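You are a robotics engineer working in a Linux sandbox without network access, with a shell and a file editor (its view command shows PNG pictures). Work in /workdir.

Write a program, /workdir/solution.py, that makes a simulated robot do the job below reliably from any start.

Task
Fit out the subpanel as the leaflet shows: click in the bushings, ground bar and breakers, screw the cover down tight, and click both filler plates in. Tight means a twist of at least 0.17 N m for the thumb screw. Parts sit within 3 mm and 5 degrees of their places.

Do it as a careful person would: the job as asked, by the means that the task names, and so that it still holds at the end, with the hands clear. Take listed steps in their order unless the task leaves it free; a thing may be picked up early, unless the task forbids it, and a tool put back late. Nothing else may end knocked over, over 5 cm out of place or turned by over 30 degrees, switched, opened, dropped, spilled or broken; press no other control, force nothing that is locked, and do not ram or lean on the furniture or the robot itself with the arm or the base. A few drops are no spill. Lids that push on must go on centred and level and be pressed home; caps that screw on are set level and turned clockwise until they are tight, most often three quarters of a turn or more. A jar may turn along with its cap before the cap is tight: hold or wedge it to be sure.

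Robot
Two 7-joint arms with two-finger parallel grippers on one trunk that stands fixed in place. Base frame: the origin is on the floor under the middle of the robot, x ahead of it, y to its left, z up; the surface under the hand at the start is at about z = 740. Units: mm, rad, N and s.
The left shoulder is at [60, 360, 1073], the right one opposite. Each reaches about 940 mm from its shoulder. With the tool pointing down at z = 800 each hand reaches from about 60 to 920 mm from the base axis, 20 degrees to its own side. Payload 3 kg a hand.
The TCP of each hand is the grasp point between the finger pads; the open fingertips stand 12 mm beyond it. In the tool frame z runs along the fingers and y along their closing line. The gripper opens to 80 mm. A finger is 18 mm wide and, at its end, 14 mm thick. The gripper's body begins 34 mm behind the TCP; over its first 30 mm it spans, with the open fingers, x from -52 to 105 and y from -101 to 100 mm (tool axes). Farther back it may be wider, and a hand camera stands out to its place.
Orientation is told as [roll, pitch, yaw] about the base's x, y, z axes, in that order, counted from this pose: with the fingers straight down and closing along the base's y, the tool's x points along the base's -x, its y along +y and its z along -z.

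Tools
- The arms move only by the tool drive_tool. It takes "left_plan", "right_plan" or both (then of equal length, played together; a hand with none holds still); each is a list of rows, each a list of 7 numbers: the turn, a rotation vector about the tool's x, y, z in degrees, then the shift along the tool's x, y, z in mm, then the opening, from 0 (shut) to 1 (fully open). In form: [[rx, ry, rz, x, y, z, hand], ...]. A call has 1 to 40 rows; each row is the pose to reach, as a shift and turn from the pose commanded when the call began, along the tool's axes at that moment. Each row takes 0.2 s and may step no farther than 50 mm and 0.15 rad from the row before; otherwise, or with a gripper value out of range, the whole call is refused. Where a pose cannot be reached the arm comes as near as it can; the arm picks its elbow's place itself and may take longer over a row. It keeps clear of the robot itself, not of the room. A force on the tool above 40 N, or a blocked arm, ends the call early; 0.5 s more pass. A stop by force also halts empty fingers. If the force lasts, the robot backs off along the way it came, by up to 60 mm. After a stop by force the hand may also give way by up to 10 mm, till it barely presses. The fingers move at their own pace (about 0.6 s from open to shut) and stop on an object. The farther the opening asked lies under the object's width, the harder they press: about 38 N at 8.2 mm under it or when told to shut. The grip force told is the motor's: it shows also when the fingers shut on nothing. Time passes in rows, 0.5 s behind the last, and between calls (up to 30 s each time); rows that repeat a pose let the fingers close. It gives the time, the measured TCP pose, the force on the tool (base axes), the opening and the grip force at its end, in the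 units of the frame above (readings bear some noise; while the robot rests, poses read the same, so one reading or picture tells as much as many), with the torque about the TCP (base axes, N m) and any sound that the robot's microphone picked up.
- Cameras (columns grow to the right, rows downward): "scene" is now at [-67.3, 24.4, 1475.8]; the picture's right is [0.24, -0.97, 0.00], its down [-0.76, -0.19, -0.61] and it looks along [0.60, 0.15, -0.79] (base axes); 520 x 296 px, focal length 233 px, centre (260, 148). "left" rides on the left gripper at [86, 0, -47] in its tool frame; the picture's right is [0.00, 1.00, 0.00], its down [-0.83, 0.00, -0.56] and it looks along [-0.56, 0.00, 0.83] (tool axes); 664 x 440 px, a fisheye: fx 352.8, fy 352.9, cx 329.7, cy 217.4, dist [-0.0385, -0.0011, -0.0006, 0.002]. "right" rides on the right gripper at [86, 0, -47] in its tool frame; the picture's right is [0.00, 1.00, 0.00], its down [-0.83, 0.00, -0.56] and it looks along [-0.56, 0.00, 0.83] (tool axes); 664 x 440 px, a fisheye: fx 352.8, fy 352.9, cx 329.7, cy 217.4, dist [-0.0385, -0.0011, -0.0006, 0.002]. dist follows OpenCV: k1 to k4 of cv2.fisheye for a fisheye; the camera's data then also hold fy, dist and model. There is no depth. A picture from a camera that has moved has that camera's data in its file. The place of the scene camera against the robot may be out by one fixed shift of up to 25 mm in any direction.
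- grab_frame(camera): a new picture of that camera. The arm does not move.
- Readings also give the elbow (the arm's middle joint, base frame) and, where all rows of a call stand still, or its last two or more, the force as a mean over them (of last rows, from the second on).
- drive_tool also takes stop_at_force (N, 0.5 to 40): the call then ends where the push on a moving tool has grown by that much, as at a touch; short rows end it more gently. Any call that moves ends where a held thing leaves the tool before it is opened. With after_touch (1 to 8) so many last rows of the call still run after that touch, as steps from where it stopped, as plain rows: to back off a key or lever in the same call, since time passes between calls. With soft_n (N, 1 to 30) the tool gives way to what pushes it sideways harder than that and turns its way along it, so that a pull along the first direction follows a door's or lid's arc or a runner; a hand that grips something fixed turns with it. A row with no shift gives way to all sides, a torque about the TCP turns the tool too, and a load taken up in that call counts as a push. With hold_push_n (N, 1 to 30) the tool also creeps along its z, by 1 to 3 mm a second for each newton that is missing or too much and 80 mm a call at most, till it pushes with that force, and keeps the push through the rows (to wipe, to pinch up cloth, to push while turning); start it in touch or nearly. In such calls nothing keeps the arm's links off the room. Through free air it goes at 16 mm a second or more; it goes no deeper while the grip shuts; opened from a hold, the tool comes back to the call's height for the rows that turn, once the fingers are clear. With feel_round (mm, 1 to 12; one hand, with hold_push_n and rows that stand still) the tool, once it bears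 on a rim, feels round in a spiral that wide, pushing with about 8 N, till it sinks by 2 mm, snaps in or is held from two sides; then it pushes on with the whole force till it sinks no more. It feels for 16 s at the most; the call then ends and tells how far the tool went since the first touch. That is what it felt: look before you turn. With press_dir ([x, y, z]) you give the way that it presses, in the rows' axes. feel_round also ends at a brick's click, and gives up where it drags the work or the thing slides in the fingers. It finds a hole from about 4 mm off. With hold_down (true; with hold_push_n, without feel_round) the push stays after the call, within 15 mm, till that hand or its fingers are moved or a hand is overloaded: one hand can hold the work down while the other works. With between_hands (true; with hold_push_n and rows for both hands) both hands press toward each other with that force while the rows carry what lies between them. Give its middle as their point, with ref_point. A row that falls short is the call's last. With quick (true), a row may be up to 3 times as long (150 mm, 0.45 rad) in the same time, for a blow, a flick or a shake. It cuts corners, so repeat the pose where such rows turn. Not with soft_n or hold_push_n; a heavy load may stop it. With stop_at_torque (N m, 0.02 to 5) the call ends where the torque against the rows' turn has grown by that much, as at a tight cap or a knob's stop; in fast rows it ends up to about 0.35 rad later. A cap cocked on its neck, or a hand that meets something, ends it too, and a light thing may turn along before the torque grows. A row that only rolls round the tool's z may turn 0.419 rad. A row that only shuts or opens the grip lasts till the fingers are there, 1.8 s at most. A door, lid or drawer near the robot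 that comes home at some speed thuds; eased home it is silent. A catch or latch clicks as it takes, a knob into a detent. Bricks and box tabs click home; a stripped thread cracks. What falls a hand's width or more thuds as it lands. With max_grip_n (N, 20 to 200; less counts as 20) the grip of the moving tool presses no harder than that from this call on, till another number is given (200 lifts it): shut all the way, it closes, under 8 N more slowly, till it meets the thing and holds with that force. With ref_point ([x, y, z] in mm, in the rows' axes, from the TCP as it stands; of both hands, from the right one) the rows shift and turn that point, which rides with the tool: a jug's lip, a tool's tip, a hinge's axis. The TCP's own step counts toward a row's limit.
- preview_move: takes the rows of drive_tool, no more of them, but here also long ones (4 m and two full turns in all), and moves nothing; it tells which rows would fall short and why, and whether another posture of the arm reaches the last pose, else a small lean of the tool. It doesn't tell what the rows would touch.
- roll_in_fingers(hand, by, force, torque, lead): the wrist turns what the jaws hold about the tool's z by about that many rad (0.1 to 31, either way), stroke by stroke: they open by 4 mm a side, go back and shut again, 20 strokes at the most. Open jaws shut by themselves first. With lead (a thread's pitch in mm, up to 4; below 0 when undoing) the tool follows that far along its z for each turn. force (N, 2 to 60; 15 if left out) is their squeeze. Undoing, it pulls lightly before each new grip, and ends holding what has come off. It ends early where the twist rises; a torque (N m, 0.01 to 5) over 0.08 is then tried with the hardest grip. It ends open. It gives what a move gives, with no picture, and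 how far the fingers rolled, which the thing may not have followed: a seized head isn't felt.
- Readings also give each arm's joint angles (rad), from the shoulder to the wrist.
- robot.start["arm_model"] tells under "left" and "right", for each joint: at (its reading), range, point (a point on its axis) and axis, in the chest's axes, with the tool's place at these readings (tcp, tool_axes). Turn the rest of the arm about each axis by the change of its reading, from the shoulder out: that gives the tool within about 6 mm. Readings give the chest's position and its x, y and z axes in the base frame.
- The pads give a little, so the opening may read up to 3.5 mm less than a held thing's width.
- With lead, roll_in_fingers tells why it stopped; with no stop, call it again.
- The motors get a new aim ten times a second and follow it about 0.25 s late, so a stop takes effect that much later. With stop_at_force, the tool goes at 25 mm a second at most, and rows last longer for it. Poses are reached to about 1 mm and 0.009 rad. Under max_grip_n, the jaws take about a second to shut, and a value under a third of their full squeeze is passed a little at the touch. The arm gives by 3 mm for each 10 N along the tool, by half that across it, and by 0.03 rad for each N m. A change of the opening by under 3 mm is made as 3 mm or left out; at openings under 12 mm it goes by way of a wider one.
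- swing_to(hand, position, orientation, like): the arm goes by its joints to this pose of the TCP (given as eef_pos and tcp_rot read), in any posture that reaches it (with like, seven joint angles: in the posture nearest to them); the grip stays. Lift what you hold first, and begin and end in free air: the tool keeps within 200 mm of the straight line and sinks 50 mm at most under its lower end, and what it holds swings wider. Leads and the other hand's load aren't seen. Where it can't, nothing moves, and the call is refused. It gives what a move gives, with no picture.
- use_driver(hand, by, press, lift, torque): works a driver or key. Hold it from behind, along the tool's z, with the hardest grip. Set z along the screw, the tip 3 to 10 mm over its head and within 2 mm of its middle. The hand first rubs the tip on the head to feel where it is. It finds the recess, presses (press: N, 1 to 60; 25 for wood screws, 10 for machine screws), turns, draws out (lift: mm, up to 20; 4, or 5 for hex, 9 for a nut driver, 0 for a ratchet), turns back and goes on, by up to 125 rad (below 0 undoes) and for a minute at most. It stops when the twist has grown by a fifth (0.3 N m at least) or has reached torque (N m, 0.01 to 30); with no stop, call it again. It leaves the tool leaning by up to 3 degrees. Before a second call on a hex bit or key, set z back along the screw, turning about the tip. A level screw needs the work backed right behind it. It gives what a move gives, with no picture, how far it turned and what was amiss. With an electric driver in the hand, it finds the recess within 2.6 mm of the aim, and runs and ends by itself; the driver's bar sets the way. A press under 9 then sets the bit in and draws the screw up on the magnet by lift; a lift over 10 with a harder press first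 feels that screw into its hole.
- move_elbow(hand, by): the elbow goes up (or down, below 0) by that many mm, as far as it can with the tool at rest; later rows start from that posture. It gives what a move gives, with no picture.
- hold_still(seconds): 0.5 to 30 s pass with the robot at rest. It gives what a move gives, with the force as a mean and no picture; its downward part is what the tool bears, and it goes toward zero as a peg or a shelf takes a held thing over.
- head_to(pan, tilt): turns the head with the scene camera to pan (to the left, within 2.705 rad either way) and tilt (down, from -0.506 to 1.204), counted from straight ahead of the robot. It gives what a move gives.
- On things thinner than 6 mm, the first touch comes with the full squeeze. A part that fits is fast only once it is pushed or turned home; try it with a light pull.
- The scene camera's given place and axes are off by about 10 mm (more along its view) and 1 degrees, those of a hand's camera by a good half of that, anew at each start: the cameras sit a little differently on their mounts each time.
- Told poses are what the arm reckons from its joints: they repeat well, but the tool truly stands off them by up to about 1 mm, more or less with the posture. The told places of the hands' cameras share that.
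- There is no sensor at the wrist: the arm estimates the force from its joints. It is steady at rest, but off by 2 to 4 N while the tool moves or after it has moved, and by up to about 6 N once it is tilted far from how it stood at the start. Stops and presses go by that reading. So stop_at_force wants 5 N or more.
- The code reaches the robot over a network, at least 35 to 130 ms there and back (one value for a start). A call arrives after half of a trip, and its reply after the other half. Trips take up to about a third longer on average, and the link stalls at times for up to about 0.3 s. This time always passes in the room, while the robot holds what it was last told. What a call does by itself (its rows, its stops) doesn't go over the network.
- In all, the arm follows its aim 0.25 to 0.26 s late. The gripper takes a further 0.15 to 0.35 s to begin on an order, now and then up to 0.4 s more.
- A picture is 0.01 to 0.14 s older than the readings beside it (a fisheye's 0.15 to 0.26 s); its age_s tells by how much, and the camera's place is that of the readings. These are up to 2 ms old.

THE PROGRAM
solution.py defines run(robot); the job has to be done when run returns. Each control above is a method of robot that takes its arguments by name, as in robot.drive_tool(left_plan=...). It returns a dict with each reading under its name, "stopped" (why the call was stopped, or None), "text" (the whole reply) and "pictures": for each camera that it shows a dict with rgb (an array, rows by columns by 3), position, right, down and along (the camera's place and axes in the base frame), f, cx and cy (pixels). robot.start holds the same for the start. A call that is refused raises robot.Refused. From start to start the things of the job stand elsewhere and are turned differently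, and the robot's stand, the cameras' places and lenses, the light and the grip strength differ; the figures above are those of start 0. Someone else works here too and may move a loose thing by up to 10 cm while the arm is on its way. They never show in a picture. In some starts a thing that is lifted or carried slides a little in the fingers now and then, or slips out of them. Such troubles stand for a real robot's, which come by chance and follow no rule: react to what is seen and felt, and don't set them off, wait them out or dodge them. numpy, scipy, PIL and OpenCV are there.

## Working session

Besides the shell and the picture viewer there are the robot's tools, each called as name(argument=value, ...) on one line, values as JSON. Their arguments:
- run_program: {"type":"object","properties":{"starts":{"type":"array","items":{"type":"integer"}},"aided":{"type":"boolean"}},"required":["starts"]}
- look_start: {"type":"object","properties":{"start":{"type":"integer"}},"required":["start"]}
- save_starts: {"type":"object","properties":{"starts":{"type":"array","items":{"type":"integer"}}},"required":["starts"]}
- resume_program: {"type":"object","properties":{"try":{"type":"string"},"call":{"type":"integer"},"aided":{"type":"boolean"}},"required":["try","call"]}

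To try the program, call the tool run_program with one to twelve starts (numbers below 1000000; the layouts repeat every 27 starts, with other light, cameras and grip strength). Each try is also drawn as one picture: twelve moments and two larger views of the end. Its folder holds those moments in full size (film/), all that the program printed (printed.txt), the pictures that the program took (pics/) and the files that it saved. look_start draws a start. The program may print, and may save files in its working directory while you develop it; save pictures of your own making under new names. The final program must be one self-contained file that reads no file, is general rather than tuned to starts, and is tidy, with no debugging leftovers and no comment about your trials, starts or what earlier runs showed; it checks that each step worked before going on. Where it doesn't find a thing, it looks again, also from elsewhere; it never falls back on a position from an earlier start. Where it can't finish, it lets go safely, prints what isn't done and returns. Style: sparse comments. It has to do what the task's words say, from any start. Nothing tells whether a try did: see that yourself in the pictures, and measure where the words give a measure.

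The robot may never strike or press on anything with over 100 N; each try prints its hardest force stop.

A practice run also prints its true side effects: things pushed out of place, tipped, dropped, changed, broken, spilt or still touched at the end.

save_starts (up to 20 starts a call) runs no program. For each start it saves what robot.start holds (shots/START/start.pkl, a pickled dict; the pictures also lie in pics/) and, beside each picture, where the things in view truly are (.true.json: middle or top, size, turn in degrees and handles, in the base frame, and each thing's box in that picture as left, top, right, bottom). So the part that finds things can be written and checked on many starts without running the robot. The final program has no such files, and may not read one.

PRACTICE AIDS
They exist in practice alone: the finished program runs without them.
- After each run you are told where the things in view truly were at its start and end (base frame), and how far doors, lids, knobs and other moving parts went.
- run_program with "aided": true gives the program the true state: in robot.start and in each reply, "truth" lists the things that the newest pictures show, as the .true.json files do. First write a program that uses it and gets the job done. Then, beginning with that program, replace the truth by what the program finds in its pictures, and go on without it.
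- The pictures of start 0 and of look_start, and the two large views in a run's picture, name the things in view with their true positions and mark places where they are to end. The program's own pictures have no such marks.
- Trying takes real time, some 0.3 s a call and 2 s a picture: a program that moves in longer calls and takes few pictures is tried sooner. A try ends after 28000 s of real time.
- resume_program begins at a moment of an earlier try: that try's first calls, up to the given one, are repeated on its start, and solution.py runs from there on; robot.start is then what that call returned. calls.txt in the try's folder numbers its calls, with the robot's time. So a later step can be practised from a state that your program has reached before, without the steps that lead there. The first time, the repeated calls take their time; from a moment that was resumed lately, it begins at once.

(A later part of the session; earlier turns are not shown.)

```bash
cd /workdir && cat src/e_scene.py src/b_models.py
```

```text
# ---------------------------------------------------------------- the scene

class Relief:
    """Heights above the table, over a grid."""

    def __init__(self, grid, heights=None):
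        self.grid = grid
        self.heights = np.zeros(grid.shape, np.float32) if heights is None else heights.astype(np.float32)

    def add(self, solids, T):
        for solid in solids:
            corners = (apply(T, solid.corners)[:, :2] - self.grid.low) / self.grid.cell
            low = np.clip(np.floor(corners.min(0)).astype(int), 0, self.grid.shape)
            high = np.clip(np.ceil(corners.max(0)).astype(int) + 1, 0, self.grid.shape)
            window = np.s_[low[0]:high[0], low[1]:high[1]]
            xy = np.moveaxis(np.mgrid[window], 0, -1) * self.grid.cell + self.grid.low
            enter, leave = solid.span(apply(inv(T), np.insert(xy, 2, TABLE_Z, axis=2)), T[2, :3])
            self.heights[window] = np.maximum(self.heights[window], np.where(enter < leave, leave, 0))
        return self

    def with_things(self, things):
        for thing in things:
            self.add([s for s in thing.shape.body if s.look != "hole"], thing.T)
        return self

    def on(self, grid):
        rows, columns = (np.rint(np.arange(n) * grid.cell / self.grid.cell).astype(int).clip(0, m - 1)
                         for n, m in zip(grid.shape, self.grid.shape))
        return Relief(grid, self.heights[np.ix_(rows, columns)])

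    def widened(self, margin, rise=0.7):
        n = 2 * int(np.ceil(margin / self.grid.cell)) + 1
        disc = np.hypot(*(np.indices((n, n)) - n // 2)) <= n / 2
        heights = np.where(self.heights > 0, self.heights + rise * margin, 0).astype(np.float32)
        return Relief(self.grid, cv2.dilate(heights, disc.astype(np.uint8)))

    def clearance(self, points):
        """How far the lowest of each set of points stands above the relief."""
        return (points[..., 2] - TABLE_Z - self.grid.read(self.heights, points)).min(-1)

    def under(self, poses, points):
        """The clearance of the points in each of many poses."""
        parts = np.array_split(poses, len(poses) * len(points) // 200000 + 1)
        return np.concatenate([self.clearance(apply(part, points)) for part in parts])


FINE, TABLE, COARSE = (Grid((190, -760), (1100, 860), cell) for cell in (1, 2, 4))
HOLDER = slab(101, 18, (0, 20))


def find_holder(views):
    """The wooden screw holder, which differs from the table only in being lighter."""
    grid = Grid(TABLE.low, (1000, 640), 4)
    _, light = votes(views, grid.points(TABLE_Z + 20),
                     lambda view: (view.valid, view.looks["table"] & (view.image.sum(2) > 420)))
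    cells = Grid((-120, -120), (120, 120), grid.cell).points(10)
    best, found = 0.45, None
    for yaw in np.arange(0, 180, 3) * DEG:
        depth = HOLDER.depth(apply(turn(Z, -yaw), cells))
        inside, rim = depth < 0, (depth > 3) & (depth < 14)
        scores = cv2.filter2D(light.astype(np.float32), -1, np.float32(inside / inside.sum() - rim / rim.sum()))
        if scores.max() > best:
            best = scores.max()
            found = shift(*grid.place(*np.unravel_index(scores.argmax(), scores.shape)), TABLE_Z) @ turn(Z, yaw)
    return found


class Scene:
    """What stands where: the box, the loose things, those already fitted, and other obstacles."""

    def __init__(self):
        self.box, self.loose, self.fitted = None, [], []
        self.fixed = Relief(TABLE, np.clip(2 * (TABLE.points(0)[..., 0] - 790), 75, 280))
        self.open = np.ones(TABLE.shape, bool)

    @property
    def things(self):
        return [self.box] * bool(self.box) + self.fitted + self.loose

    def find_large(self, views):
        """Finds the box and the cover, and takes whatever else hides much of the table as an obstacle."""
        grid = Grid((230, -560), (950, 850), 5)
        found = detect(views, grid, [BOX, COVER], [], np.ones(grid.shape, bool))
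        box, cover = (max((t for t in found if t.shape is shape), key=lambda t: t.share, default=None)
                      for shape in (BOX, COVER))
        if not box or not cover:
            return False
        self.box, self.loose = box, [cover]
        taken = taken_by([cover], views)
        box.T = max((box.T, box.T @ turn(Z, np.pi)), key=lambda T: fit(BOX, T, views_of(taken, box), reaches=(2,))[1])
        polish(box, views, [cover])
        _, bare, dark = votes(views, TABLE.points(TABLE_Z),
                              lambda view: (view.valid, view.looks["table"], view.looks["dark"]))
        hidden = (bare < 0.3) & (Relief(TABLE).with_things(self.things).heights == 0)
        large = cv2.morphologyEx(np.pad(hidden, 20, mode="edge").astype(np.uint8), cv2.MORPH_OPEN, np.ones((55, 55)))
        large = large[20:-20, 20:-20] > 0
        large |= grow(large, 14) & grow(grow(hidden & (dark < 0.5), -3), 3)
        self.open = ~grow(large, 3) & (np.hypot(*(np.abs(TABLE.points(0)[..., :2]) - (60, 360)).T).T < 930)
        # The leaflet leans back from its front edge; other things at the back are no taller than a carton.
        front = cv2.morphologyEx(large.astype(np.uint8), cv2.MORPH_OPEN, np.ones((1, 150))) > 0
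        behind = np.cumsum(large, axis=0) * TABLE.cell
        sloping = (front & (behind < 50)).any(0)
        self.fixed = Relief(TABLE, large * np.clip(2 * behind + 12, np.where(sloping, 0, 95), np.where(sloping, 280, 110)))
        holder = find_holder(views)
        if holder is not None:
            self.fixed.add([HOLDER], holder)
        return True

    def backed(self, views, things, look):
        """The views with the cover, and the open box, as ground for things of a look to stand out from."""
        covered = any(t.shape is COVER for t in self.fitted)
        for ground in things:
            if ground.shape is COVER or ground.shape is BOX and look == "pale" and not covered:
                views = [view.against(ground, things, look) for view in views]
        return views

    def confirm(self, thing, views, aside=False):
        """Fits a thing to new views. Returns whether they bear it out, or None if they hardly show it."""
        others = [t for t in self.things if t is not thing]
        if any(t.spans(thing.middle) for t in others if t.shape in (BOX, COVER)):
            views = self.backed(views, others, thing.shape.look)
        seen_in = views_of(taken_by(others, views), thing)
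        if not seen_in:
            return None
        T, share = fit(thing.shape, thing.T, seen_in, reaches=(6, 4, 2.5, 1.5))
        _, new, bare = agreement(thing.shape, T, seen_in)
        if share < 0.45 or new < 0.45 or bare > 0.13:
            return None if aside and bare < 0.1 else False
        thing.T, thing.share = T, max(share, 0.51)
        inspect(thing, seen_in)
        return True

    def find_parts(self, views, centre=None, radius=170):
        """Checks the loose things and looks for those that lack, everywhere or round a place."""
        low, high = np.array((210, -700)), np.array((1010, 700))
        if centre is not None:
            low, high = np.maximum(low, centre[:2] - radius), np.minimum(high, centre[:2] + radius)
        for thing in list(self.loose):
            if np.all((low < thing.middle[:2]) & (thing.middle[:2] < high)):
                aside = centre is not None and np.linalg.norm((thing.middle - centre)[:2]) > 110
                if thing.share <= 0.5 or self.confirm(thing, views, aside) is False:
                    self.loose.remove(thing)
        lacking = self.lacking()
        if COVER.name in lacking:
            grid = Grid(low - 100, high + 150, 5)
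            self.loose += detect(views, grid, [COVER], self.things, np.ones(grid.shape, bool))[:1]
        if lacking:
            grid = Grid(low, high, 2)
            self.loose += detect(views, grid, PARTS, self.things, TABLE.read(self.open, grid.points(0)))
        for name, count in NEEDED.items():
            alike = sorted((t for t in self.things if t.name == name), key=lambda t: (t in self.loose, -t.share))
            for thing in alike[count:]:
                thing.share = min(thing.share, 0.5)
        for shape in PARTS if centre is not None else ():
            if any(SHAPES[name] is shape for name in self.lacking()):
                self.find_stray(views, Grid(low, high, 3), shape)
        if not self.lacking():
            self.loose = [t for t in self.loose if t.share > 0.5]

    def find_stray(self, views, grid, shape):
        sure = [t for t in self.things if t.share > 0.5]
        stray = detect_stray(self.backed(views, sure, shape.look), grid, shape, sure, TABLE.read(self.open, grid.points(0)),
                             self.fixed.on(FINE).with_things(sure))
        if stray:
            rivals = [t for t in self.loose if t.share <= 0.5 and t.overlaps(stray)]
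            if all(t.share < stray.share for t in rivals):
                self.loose = [t for t in self.loose if t not in rivals] + [stray]

    def lacking(self):
        """The names of the parts that are neither fitted nor found."""
        have = collections.Counter(t.name for t in self.things if t.share > 0.5)
        return list((NEEDED - have).elements())

    def doubtful(self, views):
        """Places that want a closer look: poor fits, and table that no view has shown and no thing explains."""
        _, bare = votes(views, TABLE.points(TABLE_Z + 6), lambda view: (view.valid, view.looks["table"]))
        sure = [t for t in self.things if t.share > 0.5]
        explained = Relief(TABLE).with_things(sure).widened(2).heights > 0
        hidden = grow(grow((bare < 0.25) & grow(self.open, -8) & ~explained, -2), 2)
        hidden[:25], hidden[-50:], hidden[:, :60], hidden[:, -90:] = False, False, False, False
        labels, count = ndimage.label(hidden)
        blobs = sorted((TABLE.points(TABLE_Z)[labels == k + 1] for k in range(count)), key=len, reverse=True)
        return [t.middle for t in self.loose if t.share <= 0.5] + [b.mean(0) for b in blobs if len(b) > 25]


BREAKERS = [("orange", WIDE, (0, 1)), ("green", WIDE, (2, 3)), ("red", NARROW, (4,)), ("yellow", NARROW, (5,)),
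            ("blue", NARROW, (6,)), ("red", NARROW, (7,)), ("yellow", NARROW, (8,)), ("blue", NARROW, (9,))]
KIT = ([(f"{colour} {shape.name}", shape) for colour, shape, _ in BREAKERS]
       + [(shape.name, shape) for shape in [BUSHING, SCREW] * 4 + [BAR, COVER] + [FILLER] * 2])
SHAPES, NEEDED = dict(KIT), collections.Counter(name for name, _ in KIT)


# ---------------------------------------------------------------- shapes

class Solid:
    """A convex piece with one look, its bounding planes and points along its edges."""

    def __init__(self, corners, look, spacing=3.0, facing=None):
        self.corners, self.look, self.facing = np.asarray(corners, float), look, facing
        hull = ConvexHull(self.corners)
        self.faces = self.corners[hull.simplices]
        self.planes = np.unique(hull.equations.round(6), axis=0)
        rows = []
        for f, (simplex, neighbours) in enumerate(zip(hull.simplices, hull.neighbors)):
            for k, g in enumerate(neighbours):
                n, m = hull.equations[f, :3], hull.equations[g, :3]
                if g > f and n @ m < 0.9999:
                    a, b = self.corners[np.delete(simplex, k)]
                    count = max(1, round(np.linalg.norm(b - a) / spacing))
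                    rows += [[a + (b - a) * (i + 0.5) / count, unit(b - a), n, m] for i in range(count)]
        self.edges = np.array(rows)

    def depth(self, points):
        """How far outside the points lie (negative inside)."""
        return (points @ self.planes[:, :3].T + self.planes[:, 3]).max(-1)

    def span(self, origin, direction):
        """Where lines enter and leave the solid; a line misses if it leaves first."""
        rate = direction @ self.planes[:, :3].T
        rate = np.where(np.abs(rate) < 1e-9, 1e-9, rate)
        t = -(origin @ self.planes[:, :3].T + self.planes[:, 3]) / rate
        return np.where(rate < 0, t, -np.inf).max(-1), np.where(rate > 0, t, np.inf).min(-1)

    def skin(self, spacing):
        """The corners, and points about that far apart on the faces."""
        points = []
        for a, b, c in self.faces:
            n = int(2 * max(np.linalg.norm(e) for e in (a - b, b - c, c - a)) / spacing) + 1
            points += [a + (b - a) * i / n + (c - a) * j / n for i in range(n + 1) for j in range(n + 1 - i)]
        points = np.array(points)
        return np.vstack([self.corners, points[np.unique(np.rint(points / spacing), axis=0, return_index=True)[1]]])


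def both(size):
    return (-size, size) if np.isscalar(size) else size


def slab(x, y, z, look="dark", **options):
    return Solid(list(itertools.product(both(x), both(y), both(z))), look, **options)


def drum(radius, z, look="dark", x=0.0, sides=24):
    ring = np.arange(sides) * 2 * np.pi / sides
    return Solid([(x + radius * np.cos(a), radius * np.sin(a), h) for a in ring for h in z], look)


def circle(radius, x, y, z, count=12):
    """Points and tangents along a round mark on a top face."""
    return [((x + radius * np.cos(a), y + radius * np.sin(a), z), (-np.sin(a), np.cos(a), 0))
            for a in np.arange(count) * 2 * np.pi / count]


@dataclasses.dataclass(eq=False)
class Shape:
    name: str
    look: str
    solids: list
    rests: list = ()       # turns that lay it down in other ways than upright
    count: int = 1
    symmetry: int = 1      # like positions in a turn about z
    pinches: list = ()     # where jaws can close on it: middle, closing line and width
    marks: list = ()       # edges of colour on faces that look along z
    flips: list = ()       # turns that keep the outline, but move the badge
    badge: tuple = ()      # points, the way they face, and a measure of their colour
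    body: list = ()        # its solids in more detail, beginning with the one that things may fall on

    def __post_init__(self):
        self.corners = np.vstack([s.corners for s in self.solids])
        self.middle = (self.corners.min(0) + self.corners.max(0)) / 2
        self.radius = np.linalg.norm(self.corners - self.middle, axis=1).max()
        self.round, self.body = self.symmetry > 2, self.body or self.solids
        self.alike = np.array([turn(Z, 2 * np.pi * k / self.symmetry) for k in range(self.symmetry)])
        self.marks = np.array(self.marks, float).reshape(-1, 2, 3)
        self.rests = [self.settled(R @ shift(-self.middle), 0) for R in (np.eye(4), *self.rests)]

    def settled(self, T, z):
        return raised(T, z - apply(T, self.corners)[:, 2].min())

    def depth(self, points):
        return np.min([s.depth(points) for s in self.solids], axis=0)

    def shown(self, T):
        """The solids whose look can be relied on; bare metal mirrors the table, except on top."""
        return [s for s in self.solids if s.look != "mirror" and (s.facing is None or T[2, :3] @ s.facing > 0.6)]

    def skin(self):
        return np.vstack([s.skin(max(5.0, self.radius / 12)) for s in self.solids])


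def chroma(colours):
    return 1 - colours.min(-1) / (colours.max(-1) + 12)


def greenness(colours):
    return colours @ [-3, 3, 0] / (colours.sum(-1) + 30)


def coolness(colours):
    return colours @ [-3, 0, 3] / (colours.sum(-1) + 30)


def brightness(colours):
    return colours.mean(-1) / 255


def breaker_shape(name, half, count):
    solids = [slab(half, 38, (0, 41)), slab(half, 21, (41, 53)), slab(half - 2.5, 4.5, (53, 66), "toggle")]
    pinches = [((0, 0, 48), Y, 42)] + [((0, y, 20.5), Z, 41) for y in (-32, 32)]
    pinches += [((0, y, z), X, 2 * half) for y, z in ((0, 40), (0, 25), (-25, 30), (25, 30))]
    label = np.array([(x * (half - 4), y, 53.3) for x in (-1, 0, 1) for y in (-18, -15, -12, -9)])
    rests = [turn(Y, 90 * DEG), turn(Y, -90 * DEG), turn(X, 90 * DEG), turn(X, -90 * DEG)]
    return Shape(name, "dark", solids, rests, count, pinches=pinches, flips=[turn(Z, np.pi)], badge=(label, Z, chroma))


def bar_shape():
    screws = np.arange(-45, 46, 15)
    solids = [slab(55, 5, (0, 14), "mirror"), *(drum(3.5, (14, 16), "mirror", x, 8) for x in screws),
              slab(55, 5, (13.5, 14), "pale", facing=Z), slab(55, 5, (0, 0.5), "pale", facing=-Z),
              slab(55, (4.5, 5), (0, 14), "pale", facing=Y), slab(55, (-5, -4.5), (0, 14), "pale", facing=-Y)]
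    pinches = [((x, 0, 8), line, width) for x in screws for line, width in ((Y, 10), (Z, 16))]
    return Shape("ground bar", "pale", solids, [turn(X, 90 * DEG), turn(X, np.pi)], 1, 2, pinches,
                 marks=[mark for x in screws for mark in circle(3.5, x, 0, 16.01, 8)],
                 flips=[about((0, 0, 7), turn(X, np.pi))],
                 badge=(np.array([(x, 0, 16.01) for x in screws]), None, greenness))


CORNERS = [(-144, 83), (144, -83), (144, 83), (-144, -83)]
KNOCKOUTS = [(x, 71) for x in (-90, -30, 30, 90)]
SLOTS = np.arange(12) * 19 - 104.5


def box_shape():
    marks = [((x + 9.5, y, 27), Y) for x in SLOTS[[1, 3, 4, 5, 6, 7, 8, 9]] for y in (-52.5, -51, -49.5, -48)]
    marks += [mark for x, y in KNOCKOUTS for mark in circle(11, x, y, 10.5, 16)]
    marks += [mark for x, y in CORNERS for mark in circle(3.5, x, y, 69.01)]
    ears = slab(176, 11, (0, 2.5), "mirror")
    body = [slab(160, 100, (0, 10.5), "plain"), slab(121, 43, (0, 35), "plain"), slab(60, (-84, -66), (0, 24), "plain"), ears,
            slab(116, (-56, -43), (0, 27)), *(slab((x * 156, x * 160), 100, (0, 69)) for x in (-1, 1)),
            *(slab(160, (y * 96, y * 100), (0, 69)) for y in (-1, 1)),
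            *(slab((x * 129, x * 160), (y * 68, y * 100), (60, 69)) for x in (-1, 1) for y in (-1, 1))]
    return Shape("box", "grey", [slab(160, 100, (0, 69), "grey", spacing=6), ears], marks=marks, body=body)


def cover_shape():
    slot, handle = slab(114.5, 22, (0, 10), "hole", spacing=9), slab(40, (-52, -38), (10, 38))
    return Shape("cover", "grey", [slab(164, 104, (0, 10), "grey", spacing=6), slot, handle],
                 marks=[mark for x, y in CORNERS for mark in circle(3.5, x, y, 10.01)], flips=[turn(Z, np.pi)],
                 badge=(np.array([(x, y, 10.01) for x in range(-100, 101, 20) for y in (35, 55, 75)]), Z, brightness),
                 body=[slab(164, 104, (0, 10), "plain"), slot, handle, slab(116, (28, 81), (9, 10), "pale")])


NARROW, WIDE = breaker_shape("breaker", 9, 6), breaker_shape("double breaker", 18.5, 2)
BAR, BOX, COVER = bar_shape(), box_shape(), cover_shape()
BUSHING = Shape("bushing", "pale", [drum(13.7, (6, 23), "pale"), drum(10.5, (0, 6), "pale"), drum(7, (0, 23), "hole")],
                [turn(X, np.pi), turn(X, 90 * DEG)], 4, 24, [((0, 0, 15), X, 27.4)])
SCREW = Shape("thumb screw", "dark", [drum(12, (18, 30)), drum(7, (14, 18), "grey", sides=12),
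                                      drum(2.5, (0, 14), "grey", sides=8)],
              [turn(X, np.pi), turn(X, 90 * DEG)], 4, 24, [((0, 0, 24), X, 24)],
              flips=[about((0, 0, 24), turn(Y, np.pi))],
              badge=(np.array([(0, 0, z) for z in (5, 8, 11, 14, 16)]), None, coolness))
FILLER = Shape("filler plate", "dark", [slab(9, 24, (5.5, 7.5)), slab(8.5, 21, (0, 5.5)), slab(2.5, 12, (7.5, 21.5))],
               [turn(Y, 115 * DEG), turn(Y, 85 * DEG), turn(Y, np.pi)], 2, 2,
               [((0, 0, 15), Y, 24), ((0, 0, 15), X, 5), ((0, 0, 5), Y, 48), ((0, 0, 5), X, 18)])
PARTS = [WIDE, NARROW, BAR, BUSHING, SCREW, FILLER]


class Thing:
    def __init__(self, shape, T, colour=None, share=1.0):
        self.shape, self.T, self.colour, self.share = shape, T, colour, share

    @property
    def middle(self):
        return apply(self.T, self.shape.middle)

    @property
    def name(self):
        return f"{self.colour} {self.shape.name}" if self.colour else self.shape.name

    def depth(self, points):
        return self.shape.depth(apply(inv(self.T), points))

    def spans(self, point):
        """Whether a point lies over or in the box or the cover."""
        return np.all(np.abs(apply(inv(self.T), point)[:2]) < (164, 104))

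    def overlaps(self, other, by=3.0):
        if np.linalg.norm(self.middle - other.middle) > self.shape.radius + other.shape.radius:
            return False
        return any(b.depth(apply(a.T, np.vstack([a.shape.skin, a.shape.middle]))).min() < -by
                   for a, b in ((self, other), (other, self)))


# The hand in its tool frame: body, the block behind it, camera, camera stalk and wrist.
HAND = [Solid([(x * half, y * 101, z) for x in (-1, 1) for y in (-1, 1) for half, z in ((21, -34), (27, -60), (27, -110))],
              "hand"),
        slab((-52, -20), 17, (-82, -44)), slab((78, 110), 16, (-82, -47)),
        Solid([(x, y, z + dz) for x, z in ((26, -94), (80, -70)) for y in (-12, 12) for dz in (-12, 12)], "hand"),
        drum(45, (-170, -100), sides=12)]


@functools.lru_cache(None)
def finger_solids(gap):
    solids = []
    for side in (1, -1):
        for sections in (((12, 9, 14), (-6, 9, 14)), ((-6, 9, 14), (-20, 10.5, 26), (-40, 10.5, 26))):
            solids.append(Solid([(x * half, side * (gap / 2 + y), z) for z, half, thick in sections
                                 for x in (-1, 1) for y in (0, thick)], "finger", 10))
    return solids
```

```bash
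cd /workdir && sed -n 1,360p src/f_plan.py
```

```text
# ---------------------------------------------------------------- grasps and seats

HOVER = 125.0
PLAY = 9.0
FAR = 850.0     # from a shoulder; what is pushed farther may be lost
RANDOM = np.random.default_rng(0)
HAND_POINTS = np.vstack([solid.skin(9 if solid is not HAND[-1] else 16) for solid in HAND])
HAND_CORNERS = np.vstack([solid.corners for solid in HAND[:3]])
BALL_POINTS = unit([p for p in itertools.product((-1, 0, 1), (-1, 0, 1), (-1, 0)) if any(p)])


@functools.lru_cache(None)
def finger_points(gap):
    return np.vstack([solid.skin(4.5) for solid in finger_solids(gap)])


def from_above(tips, x=0.0, y=0.0, flip=0):
    """The tool pointing down on a part and closing along its y, with the fingertips at that height."""
    return shift(x, y, tips + 12) @ turn(Z, flip * np.pi) @ pose(DOWN)


# The grasps that leave room for the fingers at each part's seat, with the width that they hold.
FITTING = {
    NARROW: [(from_above(41.7, 2, flip=flip), 42) for flip in (0, 1)],
    WIDE: [(from_above(41.7, flip=flip), 42) for flip in (0, 1)],
    BUSHING: [(from_above(18), 27.4)],
    BAR: [(from_above(8, x), 10) for x in (0, -8, 8)],
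    SCREW: [(from_above(19.5), 24)],
    FILLER: [(from_above(8.3, 2.5, flip=flip), 24) for flip in (0, 1)],
    COVER: [(from_above(21.3, y=-45, flip=flip), 14) for flip in (0, 1)],
}
# The grasps by which a second hand may take a part over.
TAKING = {**FITTING, COVER: [], SCREW: [(from_above(17), 24)], BUSHING: [(from_above(12), 27.4)],
          BAR: [(from_above(4, x), 10) for x in (-15, 15, -30, 30, -42, 42)]}


@functools.lru_cache(None)
def grasps(shape):
    """Tool poses in the shape's frame, with their widths, their costs, and a number shared by similar ones."""
    pad = np.array(list(itertools.product(np.arange(-8, 9, 2), [0], np.arange(-5, 12, 2))), np.float32)
    offsets = np.array([shift(-x, 0, -z) for x in (-6, -3, 0, 3, 6) for z in (-1, 2, 4, 6, 8, 10, 12.5)])
    rows = [(T, width, 0.1 * k, -1 - k) for k, (T, width) in enumerate(FITTING[shape])]
    ways = itertools.product(shape.pinches, (0,) if shape.round else (0, np.pi), np.arange(0, 360, 7.5) * DEG)
    for kind, ((centre, line, width), flip, angle) in enumerate(ways):
        across = np.roll(line, 1)
        poses = pose(np.c_[np.cross(line, across), line, across], centre) @ turn(Z, flip) @ turn(Y, angle) @ offsets
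        touch = np.array([shape.depth(apply(poses, pad + side * (width / 2 - 0.5) * Y)) < 0 for side in (1, -1)])
        for T, sides in zip(poses, touch.transpose(1, 0, 2)):
            if sides.sum(1).min() >= 6 and sides.sum() >= 20:
                contact = np.vstack([pad[side] for side in sides]).mean(0)
                lever = (apply(inv(T), shape.middle) - contact) * (1, 0, 1)
                cost = 40 / sides.sum() + 0.02 * np.linalg.norm(lever) + 0.03 * np.linalg.norm(contact - 3 * Z)
                rows.append((T, width, cost, kind))
    return [np.array(column) for column in zip(*rows)]


@dataclasses.dataclass(eq=False)
class Seat:
    name: str           # of the part that goes there
    shape: Shape
    place: str
    home: np.ndarray    # the part's pose there, in the box's frame
    ways: list = (np.eye(4),)   # poses in which it may be brought in, from home
    thing: Thing = None
    done: bool = False
    tries: int = 0      # at making the thing in it fast


def seats():
    """The leaflet's steps, as groups of seats that may be filled in any order."""
    spins = [turn(Z, a * DEG) for a in (90, -90, 80, -80, 100, -100)]
    bushings = [Seat(BUSHING.name, BUSHING, f"hole {k + 1}", shift(x, y, 4.5), spins) for k, (x, y) in enumerate(KNOCKOUTS)]
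    bar = Seat(BAR.name, BAR, "its clips", shift(0, -75, 11), list(shift(0, -1, 0) @ turn(X, -12 * DEG) @ BAR.alike))
    breakers = [Seat(f"{colour} {shape.name}", shape, f"slot {slots[0] + 1}", shift(SLOTS[list(slots)].mean(), 0, 26))
                for colour, shape, slots in BREAKERS]
    cover = Seat(COVER.name, COVER, "the box", shift(0, 0, 61))
    screws = [Seat(SCREW.name, SCREW, f"corner {k + 1}", shift(x, y, 58), list(shift(0, 0, 4) @ SCREW.alike))
              for k, (x, y) in enumerate(CORNERS)]
    fillers = [Seat(FILLER.name, FILLER, f"slot {k + 1}", shift(SLOTS[k], 0, 65.5)) for k in (10, 11)]
    return [bushings, *([seat] for seat in (bar, *breakers, cover)), screws, *([seat] for seat in fillers)]


# ---------------------------------------------------------------- planning

@dataclasses.dataclass(eq=False)
class Stop:
    """A tool pose for an arm, with the pose and posture from which it is approached, and the thing in hand."""
    arm: object
    T: np.ndarray
    before: np.ndarray
    q: np.ndarray
    cost: float
    hold: np.ndarray = None     # the thing's pose in the tool's frame
    width: float = 0.0
    opening: float = 0.0        # of the fingers, when clear of the thing
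    seat: Seat = None
    end: np.ndarray = None      # of a push


def awkwardness(poses):
    return 1.2 * np.arccos((-poses[..., 2, 2]).clip(-1, 1)) ** 2


def in_chunks(order, size, most):
    return [order[k:k + size] for k in range(0, min(len(order), most), size)]


def hands_apart(A, gap_a, B, gap_b):
    """How much two hands have to spare beyond a safe distance."""
    spare = np.inf
    for (T, gap), (U, other_gap) in (((A, gap_a), (B, gap_b)), ((B, gap_b), (A, gap_a))):
        fingers, body = (apply(inv(U) @ T, points) for points in (finger_points(gap), HAND_POINTS))
        for points, solids, safe in ((fingers, finger_solids(other_gap), 2.5), (fingers, HAND, 6), (body, HAND, 8)):
            spare = min(spare, min(solid.depth(points).min() for solid in solids) - safe)
    return spare


def arms_apart(arm, q, other, other_q):
    """The gap between two arms, for postures of the first."""
    def balls(kinematics, postures):
        centres, radii = kinematics.balls(postures)
        hand = apply(kinematics.forward(postures)[0], [(0, -65, -70), (0, 65, -70), (85, 0, -65), (0, 0, -15)])
        return np.concatenate([centres, hand], axis=1), np.r_[radii, 55, 55, 30, 35]
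    (a, ra), (b, rb) = balls(arm.kinematics, q), balls(other.kinematics, np.atleast_2d(other_q))
    gaps = np.linalg.norm(a[:, :, None] - b[:, None], axis=3) - ra[:, None] - rb
    return gaps[:, :-4].min((1, 2)), gaps.min((1, 2))


def planar(places, spins):
    T = np.tile(np.eye(4), (len(places), 1, 1))
    T[:, :2, :2] = np.moveaxis([[spins.real, -spins.imag], [spins.imag, spins.real]], 2, 0)
    T[:, :2, 3] = np.c_[places.real, places.imag]
    return T


class Field:
    """How far each cell of a grid lies outside a region, and which way leads out."""

    def __init__(self, grid, mask):
        self.grid = grid
        self.distance = (ndimage.distance_transform_edt(~mask) - ndimage.distance_transform_edt(mask)) * grid.cell
        self.normal = flat(unit(np.dstack(np.gradient(ndimage.gaussian_filter(self.distance, 1.0)))))

    def deepest(self, places):
        """For each row of places: the least distance, the way out from there, and its column."""
        points = np.stack([places.real, places.imag], axis=-1)
        distances = self.grid.read(self.distance, points)
        k = np.arange(len(places)), distances.argmin(1)
        return distances[k], self.grid.read(self.normal, points[k]), k


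class Slide:
    """How a thing slides on the table when fingertips push it slowly, also along a wall."""

    def __init__(self, own, height, walls, centre):
        self.own, self.walls, self.centre = Field(own.grid, own.heights > height), walls, centre
        self.outline = flat(own.grid.points(0)[(own.heights > 0) & ~grow(own.heights > 0, -1)])[::3] - centre

    def follow(self, tips, ways, friction, support):
        """Yields the thing's places and turns, and whether it is not jammed, for each 8 mm of the strokes."""
        place, spin = np.full(len(ways), self.centre), np.ones(len(ways), complex)
        inertia = (support * np.abs(self.outline).max()) ** 2

        def give(lever, normal, depth, drag):
            force = normal * (1 + 1j * drag)
            torque = (lever.conj() * force).imag / inertia
            amount = np.clip(depth, 0, 4) / np.maximum(((force + 1j * lever * torque) * normal.conj()).real, 0.5)
            return place + amount * force, spin * np.exp(1j * amount * torque)

        for length in itertools.count(2, 2):
            points = tips + length * ways[:, None]
            for _ in range(2):
                distance, normal, k = self.own.deepest((points - place[:, None]) / spin[:, None] + self.centre)
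                lever, normal = points[k] - place, -normal * spin
                stick = (ways - 1j * lever * (lever.conj() * ways).imag / (inertia + np.abs(lever) ** 2)) * normal.conj()
                place, spin = give(lever, normal, -distance, np.clip(stick.imag / np.maximum(stick.real, 1e-6), -friction, friction))
                levers = spin[:, None] * self.outline
                gap, normal, k = self.walls.deepest(place[:, None] + levers)
                place, spin = give(levers[k], normal, -gap, 0)
            if length % 8 == 0:
                yield place, spin, np.minimum(distance, gap) > -2.5


class Planner:
    """Finds grasps, places and ways for one thing among all the others."""

    def __init__(self, scene, arms, thing=None, without=(), banned=(), margin=1.0):
        self.scene, self.arms, self.thing, self.banned, self.margin = scene, arms, thing, banned, margin
        self.others = [t for t in scene.things if t is not thing and t not in without]
        self.wide = scene.fixed.on(COARSE).with_things(self.others).widened(22)

    def reliefs(self):
        relief = self.scene.fixed.on(FINE).with_things(self.others)
        return relief.widened(2 * self.margin), relief.widened(4 * self.margin), relief.widened(9)

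    def crowding(self, poses, opening, own=None):
        """A cost for each tool pose that grows as the hand nears other things; infinite where it would touch."""
        tight, safe, roomy = self.reliefs
        cost, left = np.full(len(poses), np.inf), np.arange(len(poses))
        fingers = finger_points(round(opening))
        checks = [(safe, HAND_CORNERS, 3), (tight, fingers[::7], 1.8), (safe, HAND_POINTS[::9], 3),
                  (tight, fingers, 1.8), (safe, HAND_POINTS, 3)]
        if own:
            checks[2:2] = [(own, finger_points(max(0, round(opening - 4))), 0.2), (own, fingers, 0.2), (own, HAND_POINTS, 3)]
        for relief, points, least in checks:
            left = left[relief.under(poses[left], points) > least * self.margin]
        cost[left] = (np.clip(3 - roomy.under(poses[left], fingers[::2]), 0, 4) * 0.1
                      + np.clip(12 - roomy.under(poses[left], HAND_POINTS[::2]), 0, 12) * 0.06)
        return cost

    def arm_room(self, arm, q):
        centres, radii = arm.kinematics.balls(q)
        room = self.wide.clearance((centres[:, :, None] + radii[:, None, None] * BALL_POINTS).reshape(len(q), -1, 3))
        from_base = np.linalg.norm((centres[:, 3:] - arm.kinematics.points[0])[..., :2], axis=2).min(1) - 170
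        from_other = np.linalg.norm((centres - arm.kinematics.points[0] * (1, -1, 1))[..., :2], axis=2) - radii - 170
        return np.min([room, from_base, from_other.min(1), centres[:, 3:, 0].min(1) - 110], axis=0)

    def reach(self, arm, poses, before=None):
        """Postures from which these tool poses are approached, and their costs; infinite if there is none."""
        before = raised(poses, HOVER) if before is None else before
        kinematics, cost = arm.kinematics, np.full(len(poses), np.inf)
        q, ok = kinematics.solve(poses)
        for side, T in self.banned:
            if side == arm.side and len(poses):
                ok &= (np.linalg.norm((poses - T)[:, :3, 3], axis=1) > 25) | (np.linalg.norm(rotvec(inv(T) @ poses), axis=1) > 0.3)
        if ok.any():
            low = q[ok]
            q[ok], fine = kinematics.refine(before[ok], low)
            spare = np.minimum(*(np.minimum(p - kinematics.low, kinematics.high - p).min(1) for p in (low, q[ok])))
            fine &= (self.arm_room(arm, low) > 5) & (np.abs(q[ok] - low).max(1) < 0.9)
            cost[ok] = np.where(fine, 3 * np.clip(0.45 - spare, 0, 1) + np.abs(low[:, 2]) * 0.3
                                + 2 * np.clip(0.3 - np.abs(np.sin(low[:, 5])), 0, 1) + 3 * np.clip(low[:, 3] - 2.6, 0, 1), np.inf)
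        return q, cost

    def hazards(self):
        """How bad it is to drop a thing over each place: it may fall into the box, or bounce off the table."""
        box = Relief(TABLE).with_things([self.scene.box]).heights > 5
        cluttered = Relief(TABLE).with_things(self.others).heights > 0
        beyond = ~self.scene.open | (TABLE.points(0)[..., 0] < 230)
        return 0.04 + sum(cv2.GaussianBlur(np.float32(weight * mask), (0, 0), spread, borderType=cv2.BORDER_REPLICATE)
                          for weight, mask, spread in ((1, grow(box, 12), 10), (1.5, beyond, 40), (0.15, cluttered, 15)))

    def way(self, arm, goal):
        """A clear way from the arm's posture to another, as the postures to swing through, or None.
        A load is carried over bare table where that can be done."""
        kinematics, other = arm.kinematics, next(a for a in self.arms if a is not arm)
        points = [HAND_CORNERS, HAND_POINTS[::8], finger_points(round(arm.gap))[::12]]
        points = np.vstack(points + ([apply(arm.hold, arm.thing.shape.skin)] if arm.thing else []))

        def room(q):
            return np.min([self.wide.clearance(apply(kinematics.forward(q)[0], points)), self.arm_room(arm, q),
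                           arms_apart(arm, q, other, other.q)[1] - 10], axis=0)

        def moved(q, way):
            return kinematics.refine(shift(way) @ kinematics.forward(q[None])[0], q[None], 12)[0][0]

        def lifted(q, height):
            return moved(q, (-0.3 * height * (kinematics.forward(q[None])[0][0, 0, 3] > 650), 0, height))

        def postures(vias):
            return np.vstack([np.linspace(a, b, int(np.abs(b - a).max() / 0.04) + 4)
                              for a, b in itertools.pairwise([arm.q, *vias, goal])])

        def risk(vias):
            return TABLE.read(self.hazards, kinematics.forward(postures(vias))[0][:, :3, 3]).sum()

        def split(a, b):
            p = kinematics.forward(np.linspace(a, b, 13))[0][:, :3, 3]
            bent = np.linalg.norm(p - np.linspace(p[0], p[-1], 13), axis=1).max()
            if bent < 110 and p[:, 2].min() > min(p[0, 2], p[-1, 2]) - 25:
                return [b]
            return split(a, (a + b) / 2) + split((a + b) / 2, b)

        least = min(15, room(np.array([arm.q, goal])).min() - 4)
        middle = (arm.q + goal) / 2
        options = itertools.chain(
            [[]], ([lifted(middle, h)] for h in (50, 120)),
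            ([lifted(arm.q, h), lifted(goal, h)] for h in (60, 130, 220)),
            ([lifted(arm.q, 100), lifted(middle + RANDOM.normal(0, 0.3, 7), 150), lifted(goal, 100)] for _ in range(40)))
        if arm.thing and arm.thing.shape is not COVER and risk([]) > 4:
            detours = [[moved(arm.q + (goal - arm.q) * k / count, RANDOM.normal((0, 0, 0), (110, 110, 15)))
                        for k in range(1, count)] for count in (2, 3) * 60]
            options = itertools.chain(sorted([[], *detours], key=risk)[:30], options)
        for vias in options:
            if room(postures(vias)).min() > least:
                return [q for a, b in itertools.pairwise([arm.q, *vias, goal]) for q in split(a, b)]

    def viewpoint(self, arm, eye, target):
        """A tool pose and posture that put the arm's camera at the eye and turn it to the target."""
        along = unit(target - eye)
        right = unit(np.cross(along, Y))
        camera = pose(np.c_[right, np.cross(along, right), along], eye)
        poses = np.array([camera @ turn(Z, roll * DEG) @ turn(X, nod * DEG) @ inv(CAMERA)
                          for roll in range(0, 360, 30) for nod in (0, 12)])
        q, cost = self.reach(arm, poses, poses)
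        cost += 0.2 * np.abs(q - arm.q).sum(1) + 0.5 * awkwardness(poses)
        cost[self.wide.clearance(apply(poses, np.vstack([HAND_POINTS, finger_points(80)]))) < 25] = np.inf
        if np.isfinite(cost.min()):
            return poses[cost.argmin()], q[cost.argmin()]

    def grips(self, T, fitting=False):
        """The tool poses that come at the thing from above, and their numbers among its grasps and turns."""
        shape = self.thing.shape
        local, _, _, kinds = grasps(shape)
        turns, index = np.divmod(np.arange(shape.symmetry * len(local)), len(local))
        poses = T @ shape.alike[turns] @ local[index]
        good = (poses[:, 2, 2] < -0.15) & (np.abs(poses[:, 2, 1]) < (0.45 if not shape.round or abs(T[2, 2]) > 0.9 else 0.1))
        good &= (kinds[index] < 0) | (not fitting or shape is SCREW)
        return poses[good], index[good], turns[good]

    def own_relief(self, T):
        shape, middle = self.thing.shape, apply(T, self.thing.shape.middle)
        own = Relief(Grid(middle - shape.radius - 10, middle + shape.radius + 10, 0.5)).with_things([Thing(shape, T)])
        return own.widened(1.5, 0)

    def picks(self, T, fitting=False):
        """Ways to take the thing up from a pose, the best first."""
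        local, widths, costs, kinds = grasps(self.thing.shape)
        poses, index, turns = self.grips(T, fitting)
        cost, own = costs[index] + awkwardness(poses), self.own_relief(T)
        near = np.array([arm.kinematics.may_reach(poses) for arm in self.arms])
        cost[~near.any(0)] = np.inf
        for width in np.unique(widths):
            some = np.flatnonzero(np.isfinite(cost) & (widths[index] == width))
            cost[some] += self.crowding(poses[some], width + PLAY, own)
        picks = []
        for arm, within in zip(self.arms, near):
            order = np.argsort(cost)[:np.isfinite(cost).sum()]
            order = order[within[order]][:4000]
            groups = kinds[index[order]] * 100 + turns[order]
            rank = np.array([np.sum(groups[:k] == group) for k, group in enumerate(groups)], int)
            for chosen in (order[rank == 0][:300], order[rank > 0][::-1][:300]):
                postures, strain = self.reach(arm, poses[chosen])
                strain += 0.001 * np.clip(-arm.sign * T[1, 3], 0, None)
                picks += [Stop(arm, poses[k], raised(poses[k], HOVER), q, cost[k] + extra, inv(local[index[k]]),
                               widths[index[k]], widths[index[k]] + PLAY)
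                          for k, q, extra in zip(chosen, postures, strain) if np.isfinite(extra)]
                if np.isfinite(strain).sum() > 5:
                    break
        return sorted(picks, key=lambda pick: pick.cost)

    def to_seat(self, arm, hold, width, seats):
        """The best way to bring the held thing into one of the seats, if its hold allows that."""
        shape = self.thing.shape
        if shape is not SCREW:
            spin = shape.alike if shape.round else [np.eye(4)]
            errors = [inv(T) @ S @ inv(hold) for T, w in FITTING[shape] for S in spin if abs(w - width) < 1]
            if not any(np.linalg.norm(rotvec(E)) < 0.09 and np.all(np.abs(E[:3, 3]) < (4, 3, 2.2)) for E in errors):
                return None
        options = [(seat, self.scene.box.T @ seat.home @ T @ inv(hold)) for seat in seats for T in seat.ways]
        poses = np.array([T for _, T in options])
        postures, cost = self.reach(arm, poses)
        cost += np.array([0.02 * k for seat in seats for k in range(len(seat.ways))]) * (shape is not SCREW)
        if shape is SCREW:
            cost += self.crowding(poses, width + PLAY) + 2 * awkwardness(poses)
        k = cost.argmin()
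```

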